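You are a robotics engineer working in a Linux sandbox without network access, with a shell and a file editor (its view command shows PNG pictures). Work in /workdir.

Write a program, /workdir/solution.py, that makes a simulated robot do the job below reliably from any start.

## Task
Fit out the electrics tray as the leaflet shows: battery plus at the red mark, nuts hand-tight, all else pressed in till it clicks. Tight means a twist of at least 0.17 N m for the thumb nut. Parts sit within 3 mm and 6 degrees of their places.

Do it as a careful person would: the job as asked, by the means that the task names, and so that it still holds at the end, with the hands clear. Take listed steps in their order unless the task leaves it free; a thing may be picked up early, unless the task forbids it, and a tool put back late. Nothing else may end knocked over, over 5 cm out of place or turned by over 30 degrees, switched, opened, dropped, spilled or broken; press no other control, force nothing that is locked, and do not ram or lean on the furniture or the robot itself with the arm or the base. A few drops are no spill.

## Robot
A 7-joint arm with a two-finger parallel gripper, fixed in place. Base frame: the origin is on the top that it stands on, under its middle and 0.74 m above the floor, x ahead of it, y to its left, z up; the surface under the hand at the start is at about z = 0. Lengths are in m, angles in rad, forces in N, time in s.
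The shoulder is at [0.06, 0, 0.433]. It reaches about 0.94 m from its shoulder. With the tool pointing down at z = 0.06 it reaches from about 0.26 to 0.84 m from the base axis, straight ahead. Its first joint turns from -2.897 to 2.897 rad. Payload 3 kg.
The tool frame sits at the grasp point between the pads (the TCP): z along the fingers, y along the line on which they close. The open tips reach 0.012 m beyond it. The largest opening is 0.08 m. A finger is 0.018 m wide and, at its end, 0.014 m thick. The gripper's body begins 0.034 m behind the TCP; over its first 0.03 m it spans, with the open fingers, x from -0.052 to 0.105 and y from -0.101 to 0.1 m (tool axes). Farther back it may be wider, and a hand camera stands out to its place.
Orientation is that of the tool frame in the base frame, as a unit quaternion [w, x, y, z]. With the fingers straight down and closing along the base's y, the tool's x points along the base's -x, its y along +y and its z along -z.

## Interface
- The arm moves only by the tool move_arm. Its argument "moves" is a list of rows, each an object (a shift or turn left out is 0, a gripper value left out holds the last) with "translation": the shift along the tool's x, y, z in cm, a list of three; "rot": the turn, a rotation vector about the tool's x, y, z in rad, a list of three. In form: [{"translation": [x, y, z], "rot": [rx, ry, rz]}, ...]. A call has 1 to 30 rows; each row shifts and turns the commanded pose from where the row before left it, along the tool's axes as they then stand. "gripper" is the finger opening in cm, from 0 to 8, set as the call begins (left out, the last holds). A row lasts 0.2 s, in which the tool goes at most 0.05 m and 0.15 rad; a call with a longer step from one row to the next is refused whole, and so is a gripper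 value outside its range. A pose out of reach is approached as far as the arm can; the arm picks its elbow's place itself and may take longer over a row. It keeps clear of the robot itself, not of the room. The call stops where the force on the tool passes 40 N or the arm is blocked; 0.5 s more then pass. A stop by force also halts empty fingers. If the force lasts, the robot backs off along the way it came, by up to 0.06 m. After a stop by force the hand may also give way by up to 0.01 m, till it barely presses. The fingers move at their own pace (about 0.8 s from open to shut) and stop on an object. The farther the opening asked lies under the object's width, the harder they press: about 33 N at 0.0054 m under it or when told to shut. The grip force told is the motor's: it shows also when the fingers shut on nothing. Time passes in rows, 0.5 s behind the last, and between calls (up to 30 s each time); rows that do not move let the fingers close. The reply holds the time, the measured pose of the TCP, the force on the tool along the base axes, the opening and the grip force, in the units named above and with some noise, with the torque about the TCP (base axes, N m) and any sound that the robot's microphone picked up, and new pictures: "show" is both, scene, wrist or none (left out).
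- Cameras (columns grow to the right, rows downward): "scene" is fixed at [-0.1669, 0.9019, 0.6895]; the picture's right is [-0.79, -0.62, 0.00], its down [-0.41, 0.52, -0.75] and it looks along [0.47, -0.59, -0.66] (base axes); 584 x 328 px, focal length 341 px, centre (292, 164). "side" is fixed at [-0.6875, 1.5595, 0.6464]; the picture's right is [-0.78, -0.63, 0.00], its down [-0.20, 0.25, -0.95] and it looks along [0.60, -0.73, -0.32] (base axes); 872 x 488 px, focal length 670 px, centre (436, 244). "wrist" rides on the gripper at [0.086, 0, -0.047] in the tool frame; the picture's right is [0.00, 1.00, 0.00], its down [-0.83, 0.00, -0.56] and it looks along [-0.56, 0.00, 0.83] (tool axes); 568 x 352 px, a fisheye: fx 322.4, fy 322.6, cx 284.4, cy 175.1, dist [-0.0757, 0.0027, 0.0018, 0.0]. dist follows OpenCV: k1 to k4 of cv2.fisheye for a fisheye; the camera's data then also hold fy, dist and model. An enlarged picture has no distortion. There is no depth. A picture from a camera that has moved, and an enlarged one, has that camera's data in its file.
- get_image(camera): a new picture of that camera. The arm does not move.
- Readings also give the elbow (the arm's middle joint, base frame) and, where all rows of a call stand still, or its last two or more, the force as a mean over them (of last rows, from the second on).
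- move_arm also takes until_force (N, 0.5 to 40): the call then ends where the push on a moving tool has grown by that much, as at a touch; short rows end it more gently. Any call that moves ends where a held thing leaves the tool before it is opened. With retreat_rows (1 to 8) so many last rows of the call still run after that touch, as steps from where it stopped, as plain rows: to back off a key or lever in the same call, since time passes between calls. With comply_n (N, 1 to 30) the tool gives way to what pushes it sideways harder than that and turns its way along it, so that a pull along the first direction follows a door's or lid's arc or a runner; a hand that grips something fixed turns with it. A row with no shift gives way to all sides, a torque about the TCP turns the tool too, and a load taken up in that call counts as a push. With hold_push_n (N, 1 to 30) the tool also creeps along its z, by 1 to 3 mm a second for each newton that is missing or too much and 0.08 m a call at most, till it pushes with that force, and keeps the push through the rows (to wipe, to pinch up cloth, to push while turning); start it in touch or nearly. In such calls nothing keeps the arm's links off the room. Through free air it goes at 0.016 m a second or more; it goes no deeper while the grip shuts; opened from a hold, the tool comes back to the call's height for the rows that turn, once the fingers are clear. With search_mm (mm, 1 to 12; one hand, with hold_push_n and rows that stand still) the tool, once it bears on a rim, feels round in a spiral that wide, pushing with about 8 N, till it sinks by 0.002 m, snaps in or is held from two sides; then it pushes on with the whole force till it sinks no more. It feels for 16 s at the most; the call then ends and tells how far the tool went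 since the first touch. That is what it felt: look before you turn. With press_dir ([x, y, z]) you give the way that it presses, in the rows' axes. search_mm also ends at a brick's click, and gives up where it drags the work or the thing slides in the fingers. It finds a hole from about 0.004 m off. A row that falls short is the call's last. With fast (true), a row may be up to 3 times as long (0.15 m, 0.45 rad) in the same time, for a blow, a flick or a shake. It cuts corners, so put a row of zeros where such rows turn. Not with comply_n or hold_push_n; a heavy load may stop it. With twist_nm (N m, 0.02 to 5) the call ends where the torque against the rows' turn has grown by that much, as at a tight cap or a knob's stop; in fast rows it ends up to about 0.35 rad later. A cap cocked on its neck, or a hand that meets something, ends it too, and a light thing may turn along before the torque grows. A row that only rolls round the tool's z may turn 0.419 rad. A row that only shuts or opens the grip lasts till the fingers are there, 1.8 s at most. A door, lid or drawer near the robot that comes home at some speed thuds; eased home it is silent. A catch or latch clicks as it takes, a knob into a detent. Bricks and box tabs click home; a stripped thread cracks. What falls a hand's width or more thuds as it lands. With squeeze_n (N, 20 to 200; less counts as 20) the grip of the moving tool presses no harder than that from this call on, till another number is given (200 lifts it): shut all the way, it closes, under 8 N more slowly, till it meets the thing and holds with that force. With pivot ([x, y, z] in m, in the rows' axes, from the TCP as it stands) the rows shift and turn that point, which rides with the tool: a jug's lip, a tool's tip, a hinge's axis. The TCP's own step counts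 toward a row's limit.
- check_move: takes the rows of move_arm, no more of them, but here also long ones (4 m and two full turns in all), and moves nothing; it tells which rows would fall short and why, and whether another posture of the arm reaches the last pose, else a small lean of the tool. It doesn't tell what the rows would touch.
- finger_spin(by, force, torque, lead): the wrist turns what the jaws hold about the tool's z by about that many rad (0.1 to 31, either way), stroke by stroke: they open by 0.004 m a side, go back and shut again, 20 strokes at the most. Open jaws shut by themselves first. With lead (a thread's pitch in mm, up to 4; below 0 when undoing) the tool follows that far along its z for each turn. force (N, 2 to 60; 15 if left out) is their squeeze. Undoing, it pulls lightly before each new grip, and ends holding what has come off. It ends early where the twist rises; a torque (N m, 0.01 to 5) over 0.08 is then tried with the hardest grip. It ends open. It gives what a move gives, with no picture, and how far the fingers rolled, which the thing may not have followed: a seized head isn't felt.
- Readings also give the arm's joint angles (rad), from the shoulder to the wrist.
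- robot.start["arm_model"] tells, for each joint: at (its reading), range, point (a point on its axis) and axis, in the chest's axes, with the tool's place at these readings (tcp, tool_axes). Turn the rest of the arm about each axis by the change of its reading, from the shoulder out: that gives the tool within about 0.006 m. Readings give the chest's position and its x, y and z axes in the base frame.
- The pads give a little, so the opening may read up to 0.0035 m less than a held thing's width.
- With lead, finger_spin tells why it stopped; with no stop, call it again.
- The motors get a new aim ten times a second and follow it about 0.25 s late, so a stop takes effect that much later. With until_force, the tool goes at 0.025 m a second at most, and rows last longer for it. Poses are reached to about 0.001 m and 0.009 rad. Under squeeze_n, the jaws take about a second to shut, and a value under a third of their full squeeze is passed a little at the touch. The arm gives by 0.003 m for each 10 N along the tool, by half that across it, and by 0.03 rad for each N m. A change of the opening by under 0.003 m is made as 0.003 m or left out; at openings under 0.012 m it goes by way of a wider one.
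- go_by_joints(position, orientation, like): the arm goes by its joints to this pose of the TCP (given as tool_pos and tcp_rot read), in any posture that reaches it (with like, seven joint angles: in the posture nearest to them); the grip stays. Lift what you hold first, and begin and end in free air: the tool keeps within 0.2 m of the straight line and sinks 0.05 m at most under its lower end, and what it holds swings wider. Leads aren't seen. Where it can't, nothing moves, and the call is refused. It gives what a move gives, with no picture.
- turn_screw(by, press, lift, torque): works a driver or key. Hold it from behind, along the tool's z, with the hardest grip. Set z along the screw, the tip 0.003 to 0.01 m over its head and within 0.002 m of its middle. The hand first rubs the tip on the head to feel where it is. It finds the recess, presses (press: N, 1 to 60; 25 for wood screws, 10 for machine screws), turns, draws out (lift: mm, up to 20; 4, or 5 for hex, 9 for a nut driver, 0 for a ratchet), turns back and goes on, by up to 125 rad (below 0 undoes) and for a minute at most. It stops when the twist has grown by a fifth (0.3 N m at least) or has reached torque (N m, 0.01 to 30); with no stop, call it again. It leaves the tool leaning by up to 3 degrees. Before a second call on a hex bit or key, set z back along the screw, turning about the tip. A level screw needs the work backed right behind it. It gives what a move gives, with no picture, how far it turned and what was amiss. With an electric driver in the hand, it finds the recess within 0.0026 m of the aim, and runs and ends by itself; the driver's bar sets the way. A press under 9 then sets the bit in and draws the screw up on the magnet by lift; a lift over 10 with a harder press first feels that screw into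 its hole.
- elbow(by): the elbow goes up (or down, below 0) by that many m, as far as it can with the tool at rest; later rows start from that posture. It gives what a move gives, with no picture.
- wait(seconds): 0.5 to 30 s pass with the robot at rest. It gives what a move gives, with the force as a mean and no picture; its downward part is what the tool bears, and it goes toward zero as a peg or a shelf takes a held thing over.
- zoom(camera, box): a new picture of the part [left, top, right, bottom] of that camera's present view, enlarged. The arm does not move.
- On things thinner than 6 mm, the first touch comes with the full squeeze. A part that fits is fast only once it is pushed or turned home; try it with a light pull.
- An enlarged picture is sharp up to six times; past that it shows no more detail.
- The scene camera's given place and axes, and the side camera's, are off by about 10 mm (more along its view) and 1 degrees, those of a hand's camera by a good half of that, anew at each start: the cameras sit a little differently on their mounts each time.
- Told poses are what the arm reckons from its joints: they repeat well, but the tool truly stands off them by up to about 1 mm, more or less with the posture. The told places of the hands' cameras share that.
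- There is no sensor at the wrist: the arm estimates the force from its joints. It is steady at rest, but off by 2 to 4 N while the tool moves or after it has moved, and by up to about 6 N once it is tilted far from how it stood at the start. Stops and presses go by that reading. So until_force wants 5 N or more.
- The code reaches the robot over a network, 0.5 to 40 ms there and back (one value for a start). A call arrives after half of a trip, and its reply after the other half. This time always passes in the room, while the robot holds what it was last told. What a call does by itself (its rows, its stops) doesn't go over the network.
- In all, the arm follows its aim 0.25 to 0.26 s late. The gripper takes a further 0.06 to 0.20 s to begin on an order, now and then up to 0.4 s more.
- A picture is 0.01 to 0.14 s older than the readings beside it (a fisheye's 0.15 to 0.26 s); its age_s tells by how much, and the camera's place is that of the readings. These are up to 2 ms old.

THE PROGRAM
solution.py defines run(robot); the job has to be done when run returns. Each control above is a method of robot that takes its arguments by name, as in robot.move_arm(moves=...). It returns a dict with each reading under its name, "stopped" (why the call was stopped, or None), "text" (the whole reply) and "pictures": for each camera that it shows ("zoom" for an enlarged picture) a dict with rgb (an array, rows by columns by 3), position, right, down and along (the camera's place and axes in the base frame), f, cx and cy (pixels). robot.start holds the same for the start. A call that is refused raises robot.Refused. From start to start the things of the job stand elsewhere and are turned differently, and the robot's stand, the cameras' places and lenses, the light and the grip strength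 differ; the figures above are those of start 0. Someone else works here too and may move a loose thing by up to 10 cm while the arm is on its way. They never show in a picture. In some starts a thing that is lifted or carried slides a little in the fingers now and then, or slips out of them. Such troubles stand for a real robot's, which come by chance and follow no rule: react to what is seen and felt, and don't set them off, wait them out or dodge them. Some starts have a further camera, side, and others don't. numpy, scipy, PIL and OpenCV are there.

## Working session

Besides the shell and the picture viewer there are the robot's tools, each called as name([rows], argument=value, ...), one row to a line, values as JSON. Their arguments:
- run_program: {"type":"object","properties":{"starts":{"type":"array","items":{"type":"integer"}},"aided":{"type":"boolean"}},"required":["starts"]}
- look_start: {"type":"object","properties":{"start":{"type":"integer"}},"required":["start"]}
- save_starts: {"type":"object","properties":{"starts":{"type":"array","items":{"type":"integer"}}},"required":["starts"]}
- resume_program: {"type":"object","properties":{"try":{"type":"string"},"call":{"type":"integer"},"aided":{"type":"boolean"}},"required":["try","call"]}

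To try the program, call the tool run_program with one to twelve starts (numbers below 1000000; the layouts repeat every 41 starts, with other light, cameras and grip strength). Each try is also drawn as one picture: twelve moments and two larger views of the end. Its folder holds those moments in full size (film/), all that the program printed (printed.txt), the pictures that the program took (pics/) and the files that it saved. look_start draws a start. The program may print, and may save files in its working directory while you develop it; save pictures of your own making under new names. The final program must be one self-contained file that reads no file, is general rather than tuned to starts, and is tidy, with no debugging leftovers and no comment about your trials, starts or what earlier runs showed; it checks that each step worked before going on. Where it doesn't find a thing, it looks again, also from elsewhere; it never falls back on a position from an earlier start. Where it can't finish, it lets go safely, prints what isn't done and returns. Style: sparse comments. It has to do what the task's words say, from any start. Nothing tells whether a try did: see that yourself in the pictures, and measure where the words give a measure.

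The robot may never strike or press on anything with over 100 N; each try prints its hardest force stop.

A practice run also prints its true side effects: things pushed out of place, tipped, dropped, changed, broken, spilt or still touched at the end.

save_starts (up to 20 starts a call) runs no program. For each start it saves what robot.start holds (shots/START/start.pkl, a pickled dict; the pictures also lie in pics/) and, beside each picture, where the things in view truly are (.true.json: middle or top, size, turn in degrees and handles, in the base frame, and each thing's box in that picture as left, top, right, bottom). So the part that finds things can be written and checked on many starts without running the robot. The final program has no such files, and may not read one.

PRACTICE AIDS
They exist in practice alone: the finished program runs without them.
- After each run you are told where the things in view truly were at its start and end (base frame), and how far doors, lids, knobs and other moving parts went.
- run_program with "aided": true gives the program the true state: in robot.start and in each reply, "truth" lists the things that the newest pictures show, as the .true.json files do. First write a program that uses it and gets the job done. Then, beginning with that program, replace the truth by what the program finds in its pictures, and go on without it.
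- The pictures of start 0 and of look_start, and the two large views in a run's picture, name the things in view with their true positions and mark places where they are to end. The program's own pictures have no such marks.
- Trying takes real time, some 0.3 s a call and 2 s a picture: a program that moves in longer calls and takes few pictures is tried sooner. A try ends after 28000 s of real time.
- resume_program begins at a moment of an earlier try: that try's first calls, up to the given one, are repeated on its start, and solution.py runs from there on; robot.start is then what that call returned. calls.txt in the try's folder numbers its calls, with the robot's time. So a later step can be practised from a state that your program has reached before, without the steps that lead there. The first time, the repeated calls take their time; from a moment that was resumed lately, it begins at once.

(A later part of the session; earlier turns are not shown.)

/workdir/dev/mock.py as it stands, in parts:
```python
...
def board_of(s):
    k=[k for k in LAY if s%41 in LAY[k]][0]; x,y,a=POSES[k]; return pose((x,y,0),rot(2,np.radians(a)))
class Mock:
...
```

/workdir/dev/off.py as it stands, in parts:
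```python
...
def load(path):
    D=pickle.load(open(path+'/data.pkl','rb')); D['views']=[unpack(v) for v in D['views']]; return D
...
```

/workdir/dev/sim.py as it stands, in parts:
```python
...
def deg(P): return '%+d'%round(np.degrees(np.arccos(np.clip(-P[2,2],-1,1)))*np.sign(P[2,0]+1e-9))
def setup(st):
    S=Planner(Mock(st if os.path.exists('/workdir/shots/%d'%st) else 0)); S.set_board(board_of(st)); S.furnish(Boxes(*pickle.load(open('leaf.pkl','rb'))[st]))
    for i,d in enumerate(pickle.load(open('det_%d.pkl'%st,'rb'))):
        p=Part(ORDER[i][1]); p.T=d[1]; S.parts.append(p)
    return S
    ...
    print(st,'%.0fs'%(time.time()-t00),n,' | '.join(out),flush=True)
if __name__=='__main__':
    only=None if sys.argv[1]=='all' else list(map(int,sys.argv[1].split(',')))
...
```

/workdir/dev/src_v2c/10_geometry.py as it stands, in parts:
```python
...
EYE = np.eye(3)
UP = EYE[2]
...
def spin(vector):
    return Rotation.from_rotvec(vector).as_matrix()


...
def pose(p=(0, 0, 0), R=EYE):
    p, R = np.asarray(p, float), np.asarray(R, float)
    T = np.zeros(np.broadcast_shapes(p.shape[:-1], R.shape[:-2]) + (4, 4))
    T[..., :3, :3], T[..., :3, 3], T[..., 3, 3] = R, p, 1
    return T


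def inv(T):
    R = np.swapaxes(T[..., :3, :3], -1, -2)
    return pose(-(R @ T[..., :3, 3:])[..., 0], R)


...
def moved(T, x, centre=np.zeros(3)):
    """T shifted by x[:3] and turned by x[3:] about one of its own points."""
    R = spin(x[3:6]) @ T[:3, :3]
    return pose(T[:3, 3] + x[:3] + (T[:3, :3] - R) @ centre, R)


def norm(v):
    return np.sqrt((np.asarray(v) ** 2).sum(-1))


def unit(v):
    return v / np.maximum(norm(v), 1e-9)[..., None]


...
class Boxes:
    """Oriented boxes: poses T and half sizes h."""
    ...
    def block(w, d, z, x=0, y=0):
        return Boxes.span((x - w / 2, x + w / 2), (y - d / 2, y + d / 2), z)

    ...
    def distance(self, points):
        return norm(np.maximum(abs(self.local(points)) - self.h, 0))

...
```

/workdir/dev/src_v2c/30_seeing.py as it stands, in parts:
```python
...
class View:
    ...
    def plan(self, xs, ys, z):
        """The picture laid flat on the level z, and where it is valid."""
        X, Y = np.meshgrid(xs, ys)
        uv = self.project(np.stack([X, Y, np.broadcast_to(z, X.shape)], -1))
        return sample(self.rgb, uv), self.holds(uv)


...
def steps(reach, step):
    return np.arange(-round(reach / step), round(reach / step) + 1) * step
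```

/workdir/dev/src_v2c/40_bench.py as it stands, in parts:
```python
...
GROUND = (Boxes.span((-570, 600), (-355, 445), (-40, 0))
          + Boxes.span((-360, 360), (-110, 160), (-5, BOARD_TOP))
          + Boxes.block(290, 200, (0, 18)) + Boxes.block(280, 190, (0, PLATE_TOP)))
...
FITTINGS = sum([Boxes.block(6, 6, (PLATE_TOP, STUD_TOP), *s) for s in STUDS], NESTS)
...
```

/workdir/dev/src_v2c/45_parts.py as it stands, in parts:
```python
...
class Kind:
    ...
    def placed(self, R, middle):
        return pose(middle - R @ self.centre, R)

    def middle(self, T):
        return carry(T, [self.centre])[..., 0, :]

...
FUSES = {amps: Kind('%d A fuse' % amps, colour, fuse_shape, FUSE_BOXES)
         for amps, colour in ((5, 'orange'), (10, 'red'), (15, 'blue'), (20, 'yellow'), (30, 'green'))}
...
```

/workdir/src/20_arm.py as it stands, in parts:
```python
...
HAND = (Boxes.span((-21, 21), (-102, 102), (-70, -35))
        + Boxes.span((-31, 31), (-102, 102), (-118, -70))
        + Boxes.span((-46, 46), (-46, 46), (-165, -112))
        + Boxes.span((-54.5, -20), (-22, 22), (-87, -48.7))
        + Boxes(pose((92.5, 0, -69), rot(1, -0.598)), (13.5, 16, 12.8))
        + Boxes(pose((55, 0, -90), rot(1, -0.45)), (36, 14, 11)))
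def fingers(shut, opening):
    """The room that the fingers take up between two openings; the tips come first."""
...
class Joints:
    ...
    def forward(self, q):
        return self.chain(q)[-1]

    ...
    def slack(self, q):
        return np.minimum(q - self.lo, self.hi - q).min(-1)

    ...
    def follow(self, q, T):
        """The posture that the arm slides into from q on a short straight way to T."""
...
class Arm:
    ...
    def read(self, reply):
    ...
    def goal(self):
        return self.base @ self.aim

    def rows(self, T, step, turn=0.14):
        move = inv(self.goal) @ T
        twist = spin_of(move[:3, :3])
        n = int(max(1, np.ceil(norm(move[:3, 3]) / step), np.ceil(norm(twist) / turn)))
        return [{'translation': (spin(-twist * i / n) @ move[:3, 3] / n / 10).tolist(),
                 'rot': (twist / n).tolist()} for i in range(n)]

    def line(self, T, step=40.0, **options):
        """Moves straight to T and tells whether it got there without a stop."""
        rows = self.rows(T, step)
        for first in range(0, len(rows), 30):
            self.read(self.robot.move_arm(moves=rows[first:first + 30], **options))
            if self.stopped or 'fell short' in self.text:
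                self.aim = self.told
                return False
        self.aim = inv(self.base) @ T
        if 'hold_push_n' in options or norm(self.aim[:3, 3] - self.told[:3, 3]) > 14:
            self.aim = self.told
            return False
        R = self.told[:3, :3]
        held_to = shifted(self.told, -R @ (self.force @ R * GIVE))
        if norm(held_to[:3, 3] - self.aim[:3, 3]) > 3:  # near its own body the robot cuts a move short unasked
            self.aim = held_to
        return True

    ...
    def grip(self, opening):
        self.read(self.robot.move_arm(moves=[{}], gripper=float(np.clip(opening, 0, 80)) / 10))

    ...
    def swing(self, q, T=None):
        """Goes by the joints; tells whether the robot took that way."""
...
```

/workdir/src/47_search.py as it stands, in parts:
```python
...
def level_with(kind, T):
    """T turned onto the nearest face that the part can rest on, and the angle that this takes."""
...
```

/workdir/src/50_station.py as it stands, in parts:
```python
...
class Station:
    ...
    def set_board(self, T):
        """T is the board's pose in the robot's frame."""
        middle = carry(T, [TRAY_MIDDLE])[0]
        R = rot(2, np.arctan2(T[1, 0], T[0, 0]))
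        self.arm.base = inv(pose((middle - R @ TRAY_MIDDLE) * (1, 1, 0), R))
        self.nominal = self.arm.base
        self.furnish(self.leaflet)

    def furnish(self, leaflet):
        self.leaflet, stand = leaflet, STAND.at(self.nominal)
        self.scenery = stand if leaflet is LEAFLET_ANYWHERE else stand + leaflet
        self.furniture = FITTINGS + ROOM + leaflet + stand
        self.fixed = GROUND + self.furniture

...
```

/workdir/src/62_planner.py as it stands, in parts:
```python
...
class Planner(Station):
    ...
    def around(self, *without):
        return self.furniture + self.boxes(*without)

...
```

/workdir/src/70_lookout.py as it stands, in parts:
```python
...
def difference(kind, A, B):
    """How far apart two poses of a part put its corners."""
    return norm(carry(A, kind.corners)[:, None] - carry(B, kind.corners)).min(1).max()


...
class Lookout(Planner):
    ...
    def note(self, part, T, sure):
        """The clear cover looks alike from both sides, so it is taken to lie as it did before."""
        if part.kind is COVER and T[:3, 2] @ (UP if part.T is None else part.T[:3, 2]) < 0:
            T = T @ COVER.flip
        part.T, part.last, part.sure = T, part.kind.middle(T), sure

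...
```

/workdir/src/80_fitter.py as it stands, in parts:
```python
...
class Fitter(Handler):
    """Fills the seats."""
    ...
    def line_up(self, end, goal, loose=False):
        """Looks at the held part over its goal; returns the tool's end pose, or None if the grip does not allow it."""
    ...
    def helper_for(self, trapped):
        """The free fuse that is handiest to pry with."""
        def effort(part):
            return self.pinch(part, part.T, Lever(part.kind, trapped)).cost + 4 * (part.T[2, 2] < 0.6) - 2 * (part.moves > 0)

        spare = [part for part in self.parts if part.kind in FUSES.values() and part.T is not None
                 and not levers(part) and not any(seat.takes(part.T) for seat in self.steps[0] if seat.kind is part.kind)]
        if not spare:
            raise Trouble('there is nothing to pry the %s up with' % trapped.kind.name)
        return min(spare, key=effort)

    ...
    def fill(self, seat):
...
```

```bash
cd /workdir/dev; cat > phys.py <<'E'
# my own rigid-body model of the bench (measured geometry), with ideal perception, to exercise recovery
from sim import *
import mujoco, io, contextlib, traceback
class Done(Exception): pass
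def quat(R): x,y,z,w=Rotation.from_matrix(R).as_quat(); return np.array([w,x,y,z])
def fmt(v): return ' '.join('%.6f'%x for x in v)
def geoms(B,extra=''): return ''.join('<geom type="box" pos="%s" quat="%s" size="%s" %s/>'%(fmt(T[:3,3]/1e3),fmt(quat(T[:3,:3])),fmt(h/1e3),extra) for T,h in zip(B.T,B.h))
FUSE_GEO=Boxes.block(4.8,19,(7,19))+Boxes.block(1,5.3,(0,7.5),0,-4.7)+Boxes.block(1,5.3,(0,7.5),0,4.7)
class Phys(Mock):
    def build(s,F,mu=0.35):
        s.F=F; s.B=F.nominal
        fg=fingers(0,0); side=lambda k: Boxes(fg.T[k::2],fg.h[k::2])
        H='contype="2" conaffinity="1" friction="1.1 0.005 0.0001" mass="0.001"'
        x='<mujoco><option timestep="0.001" integrator="implicitfast" cone="elliptic" impratio="5"><flag sleep="enable"/></option><default><geom friction="%f 0.001 0.0001" solref="0.003 1" solimp="0.98 0.998 0.0005"/></default><worldbody>'%mu
        x+=geoms(GROUND+FITTINGS+F.scenery,'contype="1" conaffinity="3"')
        for p in F.parts:
            fuse=p.kind in FUSES.values()
            x+='<body pos="%s" quat="%s"><freejoint/>%s</body>'%(fmt(p.T[:3,3]/1e3+[0,0,1e-4]),fmt(quat(p.T[:3,:3])),geoms(FUSE_GEO if fuse else p.kind.boxes,'contype="1" conaffinity="3" density="%d"'%(3000 if fuse else 900)))
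        x+='<body name="h" gravcomp="1" sleep="never"><inertial pos="0 0 0" mass="1" diaginertia=".004 .004 .004"/>'+''.join('<joint type="slide" axis="%s" name="s%d"/>'%(fmt(EYE[i]),i) for i in range(3))
        x+='<body name="w" gravcomp="1"><inertial pos="0 0 0" mass=".1" diaginertia=".004 .004 .004"/>'+''.join('<joint axis="%s" name="r%d"/>'%(fmt(EYE[i]),i) for i in range(3))+geoms(HAND,H)
        for k in (0,1): x+='<body gravcomp="1"><inertial pos="0 0 0" mass=".1" diaginertia="1e-4 1e-4 1e-4"/><joint type="slide" axis="0 %d 0" name="f%d" damping="550" range="0 .04"/>%s</body>'%(2*k-1,k,geoms(side(k),H))
        x+='</body></body></worldbody><equality><joint joint1="f0" joint2="f1" solref="0.003 1" solimp=".99 .99"/></equality><actuator>'
        x+=''.join('<position joint="s%d" kp="5000" kv="140"/>'%i for i in range(3))+''.join('<position joint="r%d" kp="33" kv=".7"/>'%i for i in range(3))+''.join('<position joint="f%d" kp="12000" forcerange="-33 33"/>'%i for i in range(2))+'</actuator></mujoco>'
        s.m=mujoco.MjModel.from_xml_string(x); s.d=mujoco.MjData(s.m); s.n=7*len(F.parts); s.nv=6*len(F.parts); s.wid=s.m.body('w').id
        s.d.qpos[-2:]=s.d.ctrl[-2:]=0.04; s.peak=0; s.put(s.B@s.J.forward(s.q))
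    def step(s,t): mujoco.mj_step(s.m,s.d,int(round(t/0.001)))
    def tool(s): q=s.d.qpos[s.n:]; return pose(q[:3]*1e3,s.R0@Rotation.from_euler('XYZ',q[3:6]).as_matrix())
    def part(s,i): q=s.d.qpos[7*i:7*i+7]; return pose(q[:3]*1e3,Rotation.from_quat(q[[4,5,6,3]]).as_matrix())
    def setpart(s,i,T,v=np.zeros(6)): s.d.qpos[7*i:7*i+7]=np.r_[T[:3,3]/1e3,quat(T[:3,:3])]; s.d.qvel[6*i:6*i+6]=v+1e-9
    def aimat(s,T): s.goal=T; s.d.ctrl[:6]=np.r_[T[:3,3]/1e3,Rotation.from_matrix(s.R0.T@T[:3,:3]).as_euler('XYZ')]
    def put(s,T):
        if s.F.held: i=s.F.parts.index(s.F.held); s.d.qpos[-1]>0.0004 and s.setpart(i,T@inv(s.tool())@s.part(i))
        s.R0=T[:3,:3]; s.m.body_quat[s.wid]=quat(s.R0); s.m.body_sameframe[s.wid]=0; s.d.qpos[s.n:s.n+6]=np.r_[T[:3,3]/1e3,0,0,0]; s.d.qvel[s.nv:]=0; s.aimat(T); s.step(0.02)
    def force(s): return s.d.qfrc_constraint[s.nv:s.nv+3].copy()
    def reply(s,stopped=None,text=''):
        r=Mock.reply(s)
        if hasattr(s,'m'):
            T=inv(s.B)@s.tool(); r.update(tcp_rot=quat(T[:3,:3]),tool_pos=T[:3,3]/1e3,grip_width=max(s.d.qpos[-2:].sum(),0),ft_force=s.force()@s.B[:3,:3],stopped=stopped,text=text)
        return r
    def go_by_joints(s,position,orientation,like):
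        s.q=np.array(like); s.put(s.B@pose(np.array(position)*1e3,Rotation.from_quat(np.roll(orientation,-1)).as_matrix())); return s.reply()
    def move_arm(s,moves,gripper=None,until_force=None,hold_push_n=None,press_dir=None,search_mm=None):
        if gripper is not None:
            s.d.ctrl[-2:]=gripper/200-(0.003 if gripper==0 else 0)
            for _ in range(20):
                s.step(0.05)
                if abs(s.d.qvel[-1])<0.002: break
            s.step(0.05)
        f0=s.force(); stopped=None; text=''; way=s.goal[:3,:3]@(press_dir if press_dir is not None else UP)
        for m in moves:
            t,r=np.array(m.get('translation',[0,0,0]))*10.,np.array(m.get('rot',[0.,0,0]))
            q=s.J.follow(s.q,inv(s.B)@s.goal@pose(t,spin(r)))
            if q is None or s.J.slack(q)<0: text='fell short'; break
            s.q=q; n=int(max(2,norm(t)/(0.3 if until_force else 1),norm(r)/0.01,20*bool(hold_push_n))); dp=s.goal[:3,:3]@t/n; dR=spin(r/n)
            for _ in range(n):
                f=s.force(); creep=way*np.clip(hold_push_n+f@way,-8,8)*0.02 if hold_push_n else 0
                s.aimat(pose(s.goal[:3,3]+dp+creep,s.goal[:3,:3]@dR)); s.step(0.01); f=s.force(); s.peak=max(s.peak,norm(f))
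                if norm(f)>40 or (until_force and -(f-f0)@unit(dp)>until_force): stopped='force'; break
            if stopped: s.aimat(pose(s.tool()[:3,3],s.goal[:3,:3])); break
        s.step(0.08)
        if hold_push_n: s.aimat(pose(s.tool()[:3,3],s.goal[:3,:3])); s.step(0.05)
        return s.reply(stopped,text)
class TF(Fitter):
    def truth(self,p): return self.robot.part(self.parts.index(p))
    def noisy(self,p):
        self.robot.step(0.15); T=self.truth(p); flat=level_with(p.kind,T)[1]<0.04
        return moved(T,self.rng.normal(size=6)*([.3,.3,.05,0,0,.015] if flat else [.4,.4,.4,.03,.03,.03]),p.kind.centre)
    def look(self,*a,**k): return None
    def play(self,v): return 0
    def travel(self,T,q): self.arm.swing(q,T)
    def inspect(self,p):
        for o in self.parts:
            if o is not p and o.T is not None and not o.seat and difference(o.kind,o.T,self.truth(o))>1.5: self.note(o,self.truth(o),o.sure)
        self.note(p,self.noisy(p),True); self.inspected=p
        if p.T[2,3]<-20: raise Done('FELL')
    def hunt(self,p): self.note(p,self.noisy(p),False)
    def sighted(self,p,views=None,lifts=None):
        T=self.noisy(p)
        if difference(p.kind,T,p.T)<3.5 and abs(T[2,:3]-p.T[2,:3]).max()<0.2: self.note(p,pose(T[:3,3],T[:3,:3]),True)
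        else: p.sure=False
        return p.sure
    def in_hand(self,view,p,loose=False): return inv(moved(self.truth(p),self.rng.normal(size=6)*[.25,.25,.25,.01,.01,.01],p.kind.centre))@self.arm.T,1
    def insert(self,end,seat):
        if self.line_up(end,seat) is None: return False
        p=self.held
        if p is self.target: raise Done('ok')
        self.robot.setpart(self.parts.index(p),seat.T); self.held=None; self.load=Boxes(); p.T=seat.T; p.seat=seat; seat.part=p; self.arm.grip(30); self.trace.append('(helper seated)'); return True
    def press(self,p,seat): raise Done('ok')
    def say(self,t): self.trace.append(t)
    def pick(self,plan):
        g=plan.goal; self.picks+=1
        self.say('%s%s%sw%.0f>%s:%.0f'%('' if plan.part is self.target else '[%s]'%plan.part.kind.name[:4],'' if plan.flush else '~',deg(plan.P),plan.width,type(g).__name__[:4] if g else 'floor',plan.cost))
        r=Fitter.pick(self,plan)
        if not r: self.say('(replan)'); self.picks-=1
        return r
    def push(self,plan):
        self.say('%s%s%s%s:%.0f'%('' if plan.part is self.target else '[%s]'%plan.part.kind.name[:4],'drag' if getattr(plan,'turn',None) is not None else 'push',deg(plan.P),plan.push[:2].round().astype(int),plan.cost)); Fitter.push(self,plan)
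    def pry(self,t): self.say('pry'); Fitter.pry(self,t)
    def advance(self,seat):
        if time.process_time()-self.t0>self.budget: raise Done('TIME')
        try: Fitter.advance(self,seat)
        except Trouble as e: self.say('!'+' '.join(str(e).replace('the ','').split()[:4]).replace('there is ','')); raise
LEAF=pickle.load(open('leaf.pkl','rb'))
def world(st,seed,seated=0,mu=0.35,keep=False):
    R=Phys(st if os.path.exists('/workdir/shots/%d'%st) else 0); F=TF(R); F.set_board(board_of(st)); F.furnish(Boxes(*LEAF[st])); F.rng=np.random.default_rng(seed); F.trace=[]; F.picks=0; F.budget=150
    for p,d in zip(F.parts,pickle.load(open('det_%d.pkl'%st,'rb'))): p.T=d[1]; p.sure=False
    F.parts=[p for p in F.parts if p.T is not None]
    for k,seat in enumerate(F.steps[0][:seated+1]):
        p=next(p for p in F.parts if p.kind is seat.kind and not p.seat)
        if k<seated: p.T,p.seat,seat.part=seat.T,seat,p
    F.target,F.goal_seat=p,seat
    R.q=np.array([0,-.4,0,2.2,0,1.1,0]); R.build(F,mu); R.step(0.3); F.arm.read(R.reply()); F.arm.aim=F.arm.told
    for o in F.parts:
        if not o.seat: o.T=F.truth(o)
    return F
def drop(F,xy=None):
    g=F.rng; u=g.random(); i=F.parts.index(F.target)
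    if xy is None: xy=g.uniform((-135,-85),(120,90)) if u<0.55 else g.uniform((160,-40),(350,150)) if u<0.88 else g.uniform((-420,-250),(440,240))
    F.robot.setpart(i,F.target.kind.placed(Rotation.random(random_state=g).as_matrix(),np.r_[xy,75]),np.r_[g.normal(size=2)*0.1,0,g.normal(size=3)*8]); F.robot.step(1.2)
    F.note(F.target,F.noisy(F.target),False)
def play_out(F):
    F.t0=time.process_time(); res='STUCK'
    try:
        with contextlib.redirect_stdout(io.StringIO()):
            for _ in range(3): F.fill(F.goal_seat)
    except Done as e: res=str(e)
    except Exception: res='CRASH '+traceback.format_exc()[-400:]
    return res
LAYS=[s for s in range(41) if s not in(2,8,39,16)]
def scenario(seed):
    g=np.random.default_rng(seed); F=world(int(g.choice(LAYS)),seed,int(g.integers(6))); F.st=None; drop(F); return F
def desc(F): T=F.truth(F.target); return '%s n%.2f z%.2f'%(F.target.kind.middle(T).round().astype(int),abs(T[2,0]),T[2,2])
if __name__=='__main__':
    seeds=range(*map(int,sys.argv[1].split(':'))) if ':' in sys.argv[1] else map(int,sys.argv[1].split(','))
    for seed in seeds:
        F=scenario(seed); d=desc(F); p=F.target
        if os.environ.get('HARD') and (abs(p.T[2,0])>0.99 and F.around(p).distance(p.kind.middle(p.T)).min()>30 or p.T[2,3]<-20): continue
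        res=play_out(F); print(seed,res,d,'%.0fs'%(time.process_time()-F.t0),'picks',F.picks,'F%.0f'%F.robot.peak,' '.join(F.trace[:14]),'' if res=='ok' else '-> '+desc(F),flush=True)
E
export OMP_NUM_THREADS=1 OPENBLAS_NUM_THREADS=1; time python3 phys.py 0:8
```

```text
0 TIME [211 -43  11] n1.00 z0.00 162s picks 1 F19 -15w19>floor:17 (replan) !no way !no way -15w19>floor:18 !fingers missed 15 A -15w19>floor:22 (replan) !no way !no way -15w19>floor:22 (replan) !no way -> [215 -44  11] n1.00 z0.00
1 TIME [112 -63  31] n0.00 z-1.00 163s picks 11 F11 +25w19>floor:11 +0w5>floor:12 +0w5>floor:14 +0w5>floor:15 +0w5>floor:17 +0w5>floor:18 +0w5>floor:20 +0w5>floor:21 +0w5>floor:23 +0w5>floor:24 [thum]+0w24>floor:33 -> [-180 -140    6] n0.00 z-1.00
2 STUCK [-65  50  27] n1.00 z0.00 35s picks 0 F0 !no way !no way !no way !no way !no way !no way !no way !no way !no way !no way !no way !no way !no way !no way -> [-65  50  27] n1.00 z0.00
3 TIME [-72  24  31] n0.00 z-1.00 173s picks 11 F9 push-4[-58   1]:21 +20w5>floor:12 +0w19>floor:12 +0w19>floor:14 +0w19>floor:15 +0w19>floor:17 +0w19>floor:18 +0w19>floor:20 +0w19>floor:21 +0w19>floor:23 +0w19>floor:24 [bar]+0w48>floor:33 -> [ -80 -140    6] n0.00 z-1.00
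4 ok [ 30 200   2] n1.00 z0.00 7s picks 3 F8 +30w19>floor:7 +55w19>Slot:3 -30w19>Seat:2 
Still running in the background as job /tmp/bash_jobs.1000/91ea95c4c4ef (pid 12121).
```

```bash
cd /workdir; ls; wc -l src/*; ls dev; ls runs | tail -20
```

```text
dev
pics
runs
shots
solution.py
src
start0
viz
   178 src/10_geometry.py
   234 src/20_arm.py
   384 src/30_seeing.py
   147 src/40_bench.py
   133 src/45_parts.py
   183 src/47_search.py
   305 src/50_station.py
   138 src/60_planning.py
   443 src/62_planner.py
   202 src/70_lookout.py
   535 src/80_fitter.py
    12 src/90_run.py
  2894 total
BP.pkl
_all.py
ba.py
ba3.pkl
build.sh
cal_0.pkl
cal_1.pkl
cal_10.pkl
cal_11.pkl
cal_12.pkl
cal_13.pkl
cal_14.pkl
cal_15.pkl
cal_16.pkl
cal_17.pkl
cal_18.pkl
cal_19.pkl
cal_2.pkl
cal_20.pkl
cal_21.pkl
cal_22.pkl
cal_23.pkl
cal_24.pkl
cal_25.pkl
cal_26.pkl
cal_27.pkl
cal_28.pkl
cal_29.pkl
cal_3.pkl
cal_30.pkl
cal_31.pkl
cal_32.pkl
cal_33.pkl
cal_34.pkl
cal_35.pkl
cal_36.pkl
cal_37.pkl
cal_38.pkl
cal_39.pkl
cal_4.pkl
cal_40.pkl
cal_5.pkl
cal_6.pkl
cal_7.pkl
cal_8.pkl
cal_9.pkl
clicks.py
col.pkl
collect.py
d1.txt
d2.txt
det.py
det_0.pkl
det_1.pkl
det_10.pkl
det_11.pkl
det_12.pkl
det_13.pkl
det_14.pkl
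det_15.pkl
det_16.pkl
det_17.pkl
det_18.pkl
det_19.pkl
det_2.pkl
det_20.pkl
det_21.pkl
det_22.pkl
det_23.pkl
det_24.pkl
det_25.pkl
det_26.pkl
det_27.pkl
det_28.pkl
det_29.pkl
det_3.pkl
det_30.pkl
det_31.pkl
det_32.pkl
det_33.pkl
det_34.pkl
det_35.pkl
det_36.pkl
det_37.pkl
det_38.pkl
det_39.pkl
det_4.pkl
det_40.pkl
det_5.pkl
det_6.pkl
det_7.pkl
det_8.pkl
det_9.pkl
dims.py
drifts.py
drives.py
drops.py
e.py
ed.py
exp0.py
exp_body.py
exp_jobs.py
f.sh
g.sh
handgrid.py
hands.py
kin0.py
leaf.pkl
lg.sh
lib0.py
meas.py
mk.sh
mkhand.py
mock.py
off.py
phys.py
picks.py
pics3.pkl
resume.py
rot.py
s1.txt
s2.txt
seg.py
sheet.py
show.py
sim.py
slides.py
slides2.py
spy.py
src_v1
src_v2a
src_v2b
src_v2c
st.py
stats.py
sv.py
t1.py
t10.py
t11.py
t12.py
t13.py
t14.py
t15.py
t16.py
t17.py
t18.py
t19.py
t2.py
t20.py
t21.py
t22.py
t3.py
t30.py
t31.py
t32.py
t33.py
t4.py
t40.py
t41.py
t42.py
t43.py
t44.py
t45.py
t46.py
t47.py
t48.py
t49.py
t5.py
t50.py
t51.py
t52.py
t53.py
t54.py
t55.py
t56.py
t57.py
t58.py
t6.py
t60.py
t61.py
t62.py
t63.py
t7.py
t8.py
t9.py
t_pry.py
th.py
th1.py
th2.py
th3.py
th4.py
th5.py
th6.py
th7.py
tmp.pkl
top.py
truths.py
util.py
x.py
x_drag.py
040_start63
040_start73
040_start77
041_start21
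042_start16
042_start39
042_start8
043_start8
044_start104
044_start118
044_start43
044_start49
044_start57
044_start67
044_start79
044_start80
044_start81
044_start86
045_start12
045_start3
```

```bash
cd /workdir; cat src/10_geometry.py src/60_planning.py
```

```text
"""Fits out the electrics tray.

Lengths are in mm. Places are in the board's frame: its origin is on the table
under the middle of the tray, X runs to the right and Y towards the leaflet.
A part's origin is the middle of its foot, with z up as it is fitted.
"""
import itertools

import cv2
import numpy as np
from scipy.sparse.csgraph import dijkstra
from scipy.spatial.transform import Rotation

PI = np.pi
EYE = np.eye(3)
UP = EYE[2]
DOWN = np.diag([-1.0, 1.0, -1.0])
CORNERS = np.array(list(itertools.product((-1.0, 1.0), repeat=3)))


class Trouble(Exception):
    pass


# ---------------------------------------------------------------- geometry

def rot(axis, angle):
    angle = np.asarray(angle, float)
    R = np.zeros(angle.shape + (3, 3))
    i, j = (axis + 1) % 3, (axis + 2) % 3
    R[..., axis, axis] = 1
    R[..., i, i] = R[..., j, j] = np.cos(angle)
    R[..., j, i] = np.sin(angle)
    R[..., i, j] = -np.sin(angle)
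    return R


def spin(vector):
    return Rotation.from_rotvec(vector).as_matrix()


def spin_of(R):
    return Rotation.from_matrix(R).as_rotvec()


def pose(p=(0, 0, 0), R=EYE):
    p, R = np.asarray(p, float), np.asarray(R, float)
    T = np.zeros(np.broadcast_shapes(p.shape[:-1], R.shape[:-2]) + (4, 4))
    T[..., :3, :3], T[..., :3, 3], T[..., 3, 3] = R, p, 1
    return T


def inv(T):
    R = np.swapaxes(T[..., :3, :3], -1, -2)
    return pose(-(R @ T[..., :3, 3:])[..., 0], R)


def carry(T, points):
    return np.asarray(points, float) @ np.swapaxes(T[..., :3, :3], -1, -2) + T[..., None, :3, 3]


def shifted(T, by):
    return pose(T[..., :3, 3] + by, T[..., :3, :3])


def moved(T, x, centre=np.zeros(3)):
    """T shifted by x[:3] and turned by x[3:] about one of its own points."""
    R = spin(x[3:6]) @ T[:3, :3]
    return pose(T[:3, 3] + x[:3] + (T[:3, :3] - R) @ centre, R)


def norm(v):
    return np.sqrt((np.asarray(v) ** 2).sum(-1))


def unit(v):
    return v / np.maximum(norm(v), 1e-9)[..., None]


def angle_between(a, b):
    return np.arccos(np.clip((a * b).sum(-1), -1, 1))


def around(n):
    return np.arange(n) * 2 * PI / n


class Boxes:
    """Oriented boxes: poses T and half sizes h."""

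    def __init__(self, T=(), h=()):
        self.T = np.reshape(T, (-1, 4, 4))
        self.h = np.reshape(h, (-1, 3))

    @staticmethod
    def span(x, y, z):
        lo, hi = np.transpose([x, y, z])
        return Boxes(pose((lo + hi) / 2), abs(hi - lo) / 2)

    @staticmethod
    def block(w, d, z, x=0, y=0):
        return Boxes.span((x - w / 2, x + w / 2), (y - d / 2, y + d / 2), z)

    @staticmethod
    def drum(d, z, x=0, y=0):
        T = pose((x, y, np.mean(z)), rot(2, around(8)[:4]))
        return Boxes(T, [(d / 2, d / 4.83, (z[1] - z[0]) / 2)] * 4)

    def __add__(self, other):
        return Boxes(np.r_[self.T, other.T], np.r_[self.h, other.h])

    def at(self, T):
        return Boxes(T @ self.T, self.h)

    def corners(self):
        return carry(self.T, CORNERS * self.h[:, None]).reshape(-1, 3)

    def local(self, points):
        R, c = self.T[:, :3, :3], self.T[:, :3, 3]
        flat = np.reshape(points, (-1, 3)) @ R.transpose(1, 0, 2).reshape(3, -1)
        return flat.reshape(np.shape(points)[:-1] + c.shape) - np.einsum('nij,ni->nj', R, c)

    def distance(self, points):
        return norm(np.maximum(abs(self.local(points)) - self.h, 0))

    def near(self, point, reach):
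        keep = self.distance(point) < reach
        return Boxes(self.T[keep], self.h[keep])

    def hide(self, points, eye, shrink=0.25):
        """Whether the sight line from each point to the eye passes through a box."""
        a = self.local(points)
        d = self.local(eye) - a
        d = np.where(abs(d) < 1e-9, 1e-9, d)
        h = np.maximum(self.h - shrink, 0.05)
        lo, hi = (-h - a) / d, (h - a) / d
        enter, leave = np.minimum(lo, hi).max(-1), np.maximum(lo, hi).min(-1)
        return ((enter < leave) & (leave > 0) & (enter < 1)).any(-1)


def separation(Ta, ha, Tb, hb):
    """The widest gap between pairs of boxes over their separating axes."""
    At = Ta[:, :3, :3].transpose(0, 2, 1)
    R = At @ Tb[:, :3, :3]
    t = (At @ (Tb[:, :3, 3:] - Ta[:, :3, 3:]))[..., 0]
    A = abs(R)
    gap = np.maximum((abs(t) - ha - (A * hb[:, None]).sum(2)).max(1),
                     (abs((R * t[..., None]).sum(1)) - hb - (A * ha[..., None]).sum(1)).max(1))
    for i, j in itertools.product(range(3), repeat=2):
        a, b, c, d = (i + 1) % 3, (i + 2) % 3, (j + 1) % 3, (j + 2) % 3
        length = np.sqrt(np.maximum(1 - R[:, i, j] ** 2, 1e-12))
        g = (abs(t[:, b] * R[:, a, j] - t[:, a] * R[:, b, j])
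             - ha[:, a] * A[:, b, j] - ha[:, b] * A[:, a, j] - hb[:, c] * A[:, i, d] - hb[:, d] * A[:, i, c])
        gap = np.where(length > 0.03, np.maximum(gap, g / length), gap)
    return gap


def clearance(movers, poses, obstacles, cap=12.0):
    """Gap of each moving box to the obstacles at each pose, up to cap."""
    poses = np.reshape(poses, (-1, 4, 4))
    gaps = np.full((len(poses), len(movers.h)), float(cap))
    if not gaps.size or not len(obstacles.h):
        return gaps
    for first in range(0, len(poses), 500):
        T = poses[first:first + 500, None] @ movers.T
        for m, h in enumerate(movers.h):
            centres = T[:, m, :3, 3]
            middle = centres.mean(0)
            close = obstacles.near(middle, norm(centres - middle).max() + norm(h) + cap)
            if not len(close.h):
                continue
            k, n = np.nonzero(close.distance(centres) < norm(h) + cap)
            if len(k):
                gap = separation(T[k, m], np.tile(h, (len(k), 1)), close.T[n], close.h[n])
                np.minimum.at(gaps[:, m], first + k, gap)
    return gaps




# ---------------------------------------------------------------- choosing grips

STEP = 3.0
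HOVER = 30.0
FLOOR = Boxes.block(2000, 2000, (-40, 0))


def pinches(kind, T, skewed):
    """Lines to close the fingers on: the line, the normal of the faces that it meets, and the skew between them."""
    R = T[:3, :3]
    normals = list(R.T)
    if kind.round:
        level = unit(np.cross(R[:, 2], UP)) if abs(R[2, 2]) < 0.999 else R[:, 0]
        normals = [R[:, 2]] + [spin(R[:, 2] * a) @ level for a in around(24)[:12]]
    if not skewed:
        return [(n, n, 0.0) for n in normals if abs(n[2]) < 0.4]
    lines = []
    for n in normals[:2] if kind in FUSES.values() or kind.round and abs(R[2, 2]) < 0.8 else normals:
        for turn, roll in grid(steps(0.6, 0.2), steps(0.22, 0.11)):
            line = (rot(2, np.arctan2(n[1], n[0]) + turn) @ rot(1, roll))[:, 0]
            skew = angle_between(line, n)
            if 0.05 < skew < np.clip(14 / kind.radius, 0.25, 0.8) and not (turn and kind.round and abs(R[2, 2]) > 0.8):
                lines.append((line, n, skew))
    return lines


class Grips:
    """Ways to pinch a part that lies at T: the tool's poses in the part's frame (G) and in the board's (P)."""
    PAD = grid(np.arange(-8.5, 9), [0], np.arange(-8.5, TIP))

    def __init__(self, kind, T, obstacles, skewed):
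        tilts = steps(0.7, 0.35) if skewed else steps(1.05, 0.0875 if kind.radius < 18 and not kind.round else 0.131)
        found = [self.on_line(kind, T, tilts, *pinch) for pinch in pinches(kind, T, skewed)]
        found = [item for item in found if item] or [(np.zeros((0, 4, 4)), [], [], [])]
        self.G, self.width, self.cost, self.flush = (np.concatenate(column) for column in zip(*found))
        self.P, self.obstacles = T @ self.G, obstacles
        self.room, self.ways = np.full(len(self.G), np.nan), np.tile(UP, (len(self.G), 1))
        pinned = clearance(kind.boxes, shifted(T, np.outer((0, 6, 14, 24), UP)), obstacles).min(1)
        self.cost += 3 * (pinned[1:].min() < min(pinned[0], 0) - 1.5)

    def access(self, index):
        """The cost of getting the fingers into these grips, from above or else along their length."""
        new = np.unique(index[np.isnan(self.room[index])])
        self.room[new] = passage(self.P[new], self.width[new], UP, self.obstacles)
        new = new[(self.room[new] > 1.5) & (self.P[new, 2, 2] > -0.95)]
        along = passage(self.P[new], self.width[new], -self.P[new, :3, 2], self.obstacles) + 0.7
        new, along = new[along < self.room[new]], along[along < self.room[new]]
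        self.room[new], self.ways[new] = along, -self.P[new, :3, 2]
        return self.room[index]

    def on_line(self, kind, T, tilts, line, normal, skew):
        reach = kind.span(line @ T[:3, :3]) + line @ T[:3, 3]
        width = np.ptp(reach)
        if width > 68:
            return None
        middle = kind.middle(T)
        middle = middle + line * (reach.mean() - middle @ line)
        endwise = abs(normal @ T[:3, 2]) > 0.9
        first = T[:3, 0] if endwise else T[:3, 2]
        plane = np.array([first, np.cross(normal, first)])
        half = abs(plane @ T[:3, :3]) @ kind.core
        if endwise:
            half = np.minimum(half, np.maximum(abs(kind.corners[kind.corners[:, 2] < 0.1, :2]).max(0), 2.3))
        if kind.round:
            half = 0.8 * half if endwise else np.array([kind.core[2], 3])
        down = unit(line * line[2] - UP)
        side = np.cross(line, down)
        wide, tall = half @ abs(plane @ side), half @ abs(plane[:, 2])
        low, top = kind.lowest(T), middle[2] + tall
        levels = np.linspace(max(low + 0.7, top - 24), top - 2.2, int(np.clip(2 * tall, 3, 9)))
        offsets = np.unique(np.r_[np.linspace(-1, 1, 7 if skew else 11) * (wide + 7), 0])
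        tilt, offset, level = grid(tilts, offsets, levels).T
        z = np.outer(np.cos(tilt), down) + np.outer(np.sin(tilt), side)
        R = np.stack([np.cross(line, z), np.broadcast_to(line, z.shape), z], -1)
        drop = abs(R[:, 2]) @ (9, width / 2 + 15, TIP)
        p = np.outer(offset, side) + np.outer((level + drop - middle[2]) / down[2], down)
        pad = ((plane @ R) @ self.PAD.T + (p @ plane.T)[..., None]).astype(np.float32)
        touch = (abs(pad) < half[:, None]).all(1)
        area = touch.sum(1)
        lever = norm((pad * touch[:, None]).sum(2) / np.maximum(area, 1)[:, None] @ plane * (1, 1, 0.2))
        ample = min(2.4 * half.prod(), 260)
        cost = (0.45 * np.maximum(ample / np.maximum(area, 1), 1) + lever * (0.25 if kind is BATTERY else 0.04)
                + 0.5 * tilt ** 2 + 3 * abs(line[2]) + endwise * (2 if kind in FUSES.values() else 0.7)
                + (1.5 + 4 * skew) * (skew > 0) + 0.15 * np.maximum(low + 1.8 - level, 0))
        G = inv(T) @ pose(middle + p, R)
        keep = area > max(0.16 * ample, 7)
        if kind is BAR and width > 40:
            keep = (area > 14) & (clearance(fingers(width + 1, width + 12), G, kind.boxes).min(1) > 0.45) & (not skew)
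        G = G[keep]
        G = np.r_[G, G @ pose(R=rot(2, PI))]
        return G, np.full(len(G), round(width, 1)), np.tile(cost[keep], 2), np.full(len(G), not skew)


def tightness(gap):
    return np.where(gap > -0.8, 3 / np.clip(gap + 1, 0.2, 6) - 0.5, np.inf)


def passage(P, width, way, obstacles, ground=GROUND, length=HOVER, spare=1.0):
    """The cost of the hand's coming down to the poses P from the directions way, with its fingers just open."""
    cost = np.zeros(len(P))
    way = np.broadcast_to(way, (len(P), 3))
    for w in np.unique(width):
        jaws = fingers(w, w + 2 * spare)
        tips = Boxes(jaws.T[:2], jaws.h[:2])
        index = np.nonzero(np.broadcast_to(width, len(P)) == w)[0]
        gap = np.full(len(index), 5.0)
        stages = [(tips, 0, obstacles, 0), (tips, 0, ground, None), (HAND, 0, obstacles + ground, 2), (jaws, 0, obstacles, 0)]
        stages += [(jaws, far, obstacles + ground, 0) for far in (4.5, 11, 20) if far < length]
        stages += [(jaws + HAND, far, obstacles + ground, 1) for far in np.arange(length, 8, -15)]
        for movers, far, things, margin in stages:
            gaps = clearance(movers, shifted(P[index], way[index] * far), things, 5 + (margin or 0)).min(1)
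            gap = np.where(gaps > 0.2, gap, -1) if margin is None else np.minimum(gap, gaps - margin)
            cost[index] = tightness(gap)
            index, gap = index[gap > -0.8], gap[gap > -0.8]
    return cost


def cheapest(costs, extras, limit=np.inf, budget=6000):
    """The index with the least cost once the extra costs, which are slow to reckon, are added; and that cost."""
    order = np.argsort(costs)[:budget]
    best = None
    for first in range(0, len(order), 300):
        index = order[first:first + 300]
        total = costs[index]
        for extra in extras[:-1]:
            index, total = index[total < limit], total[total < limit]
            total = total + extra(index) if len(index) else total
        for k in np.argsort(total):
            if total[k] >= limit:
                break
            cost = total[k] + extras[-1](index[k])
            if cost < limit:
                best, limit = index[k], cost
        if costs[order[first]] >= limit:
            break
    return best, limit if best is not None else np.inf
```

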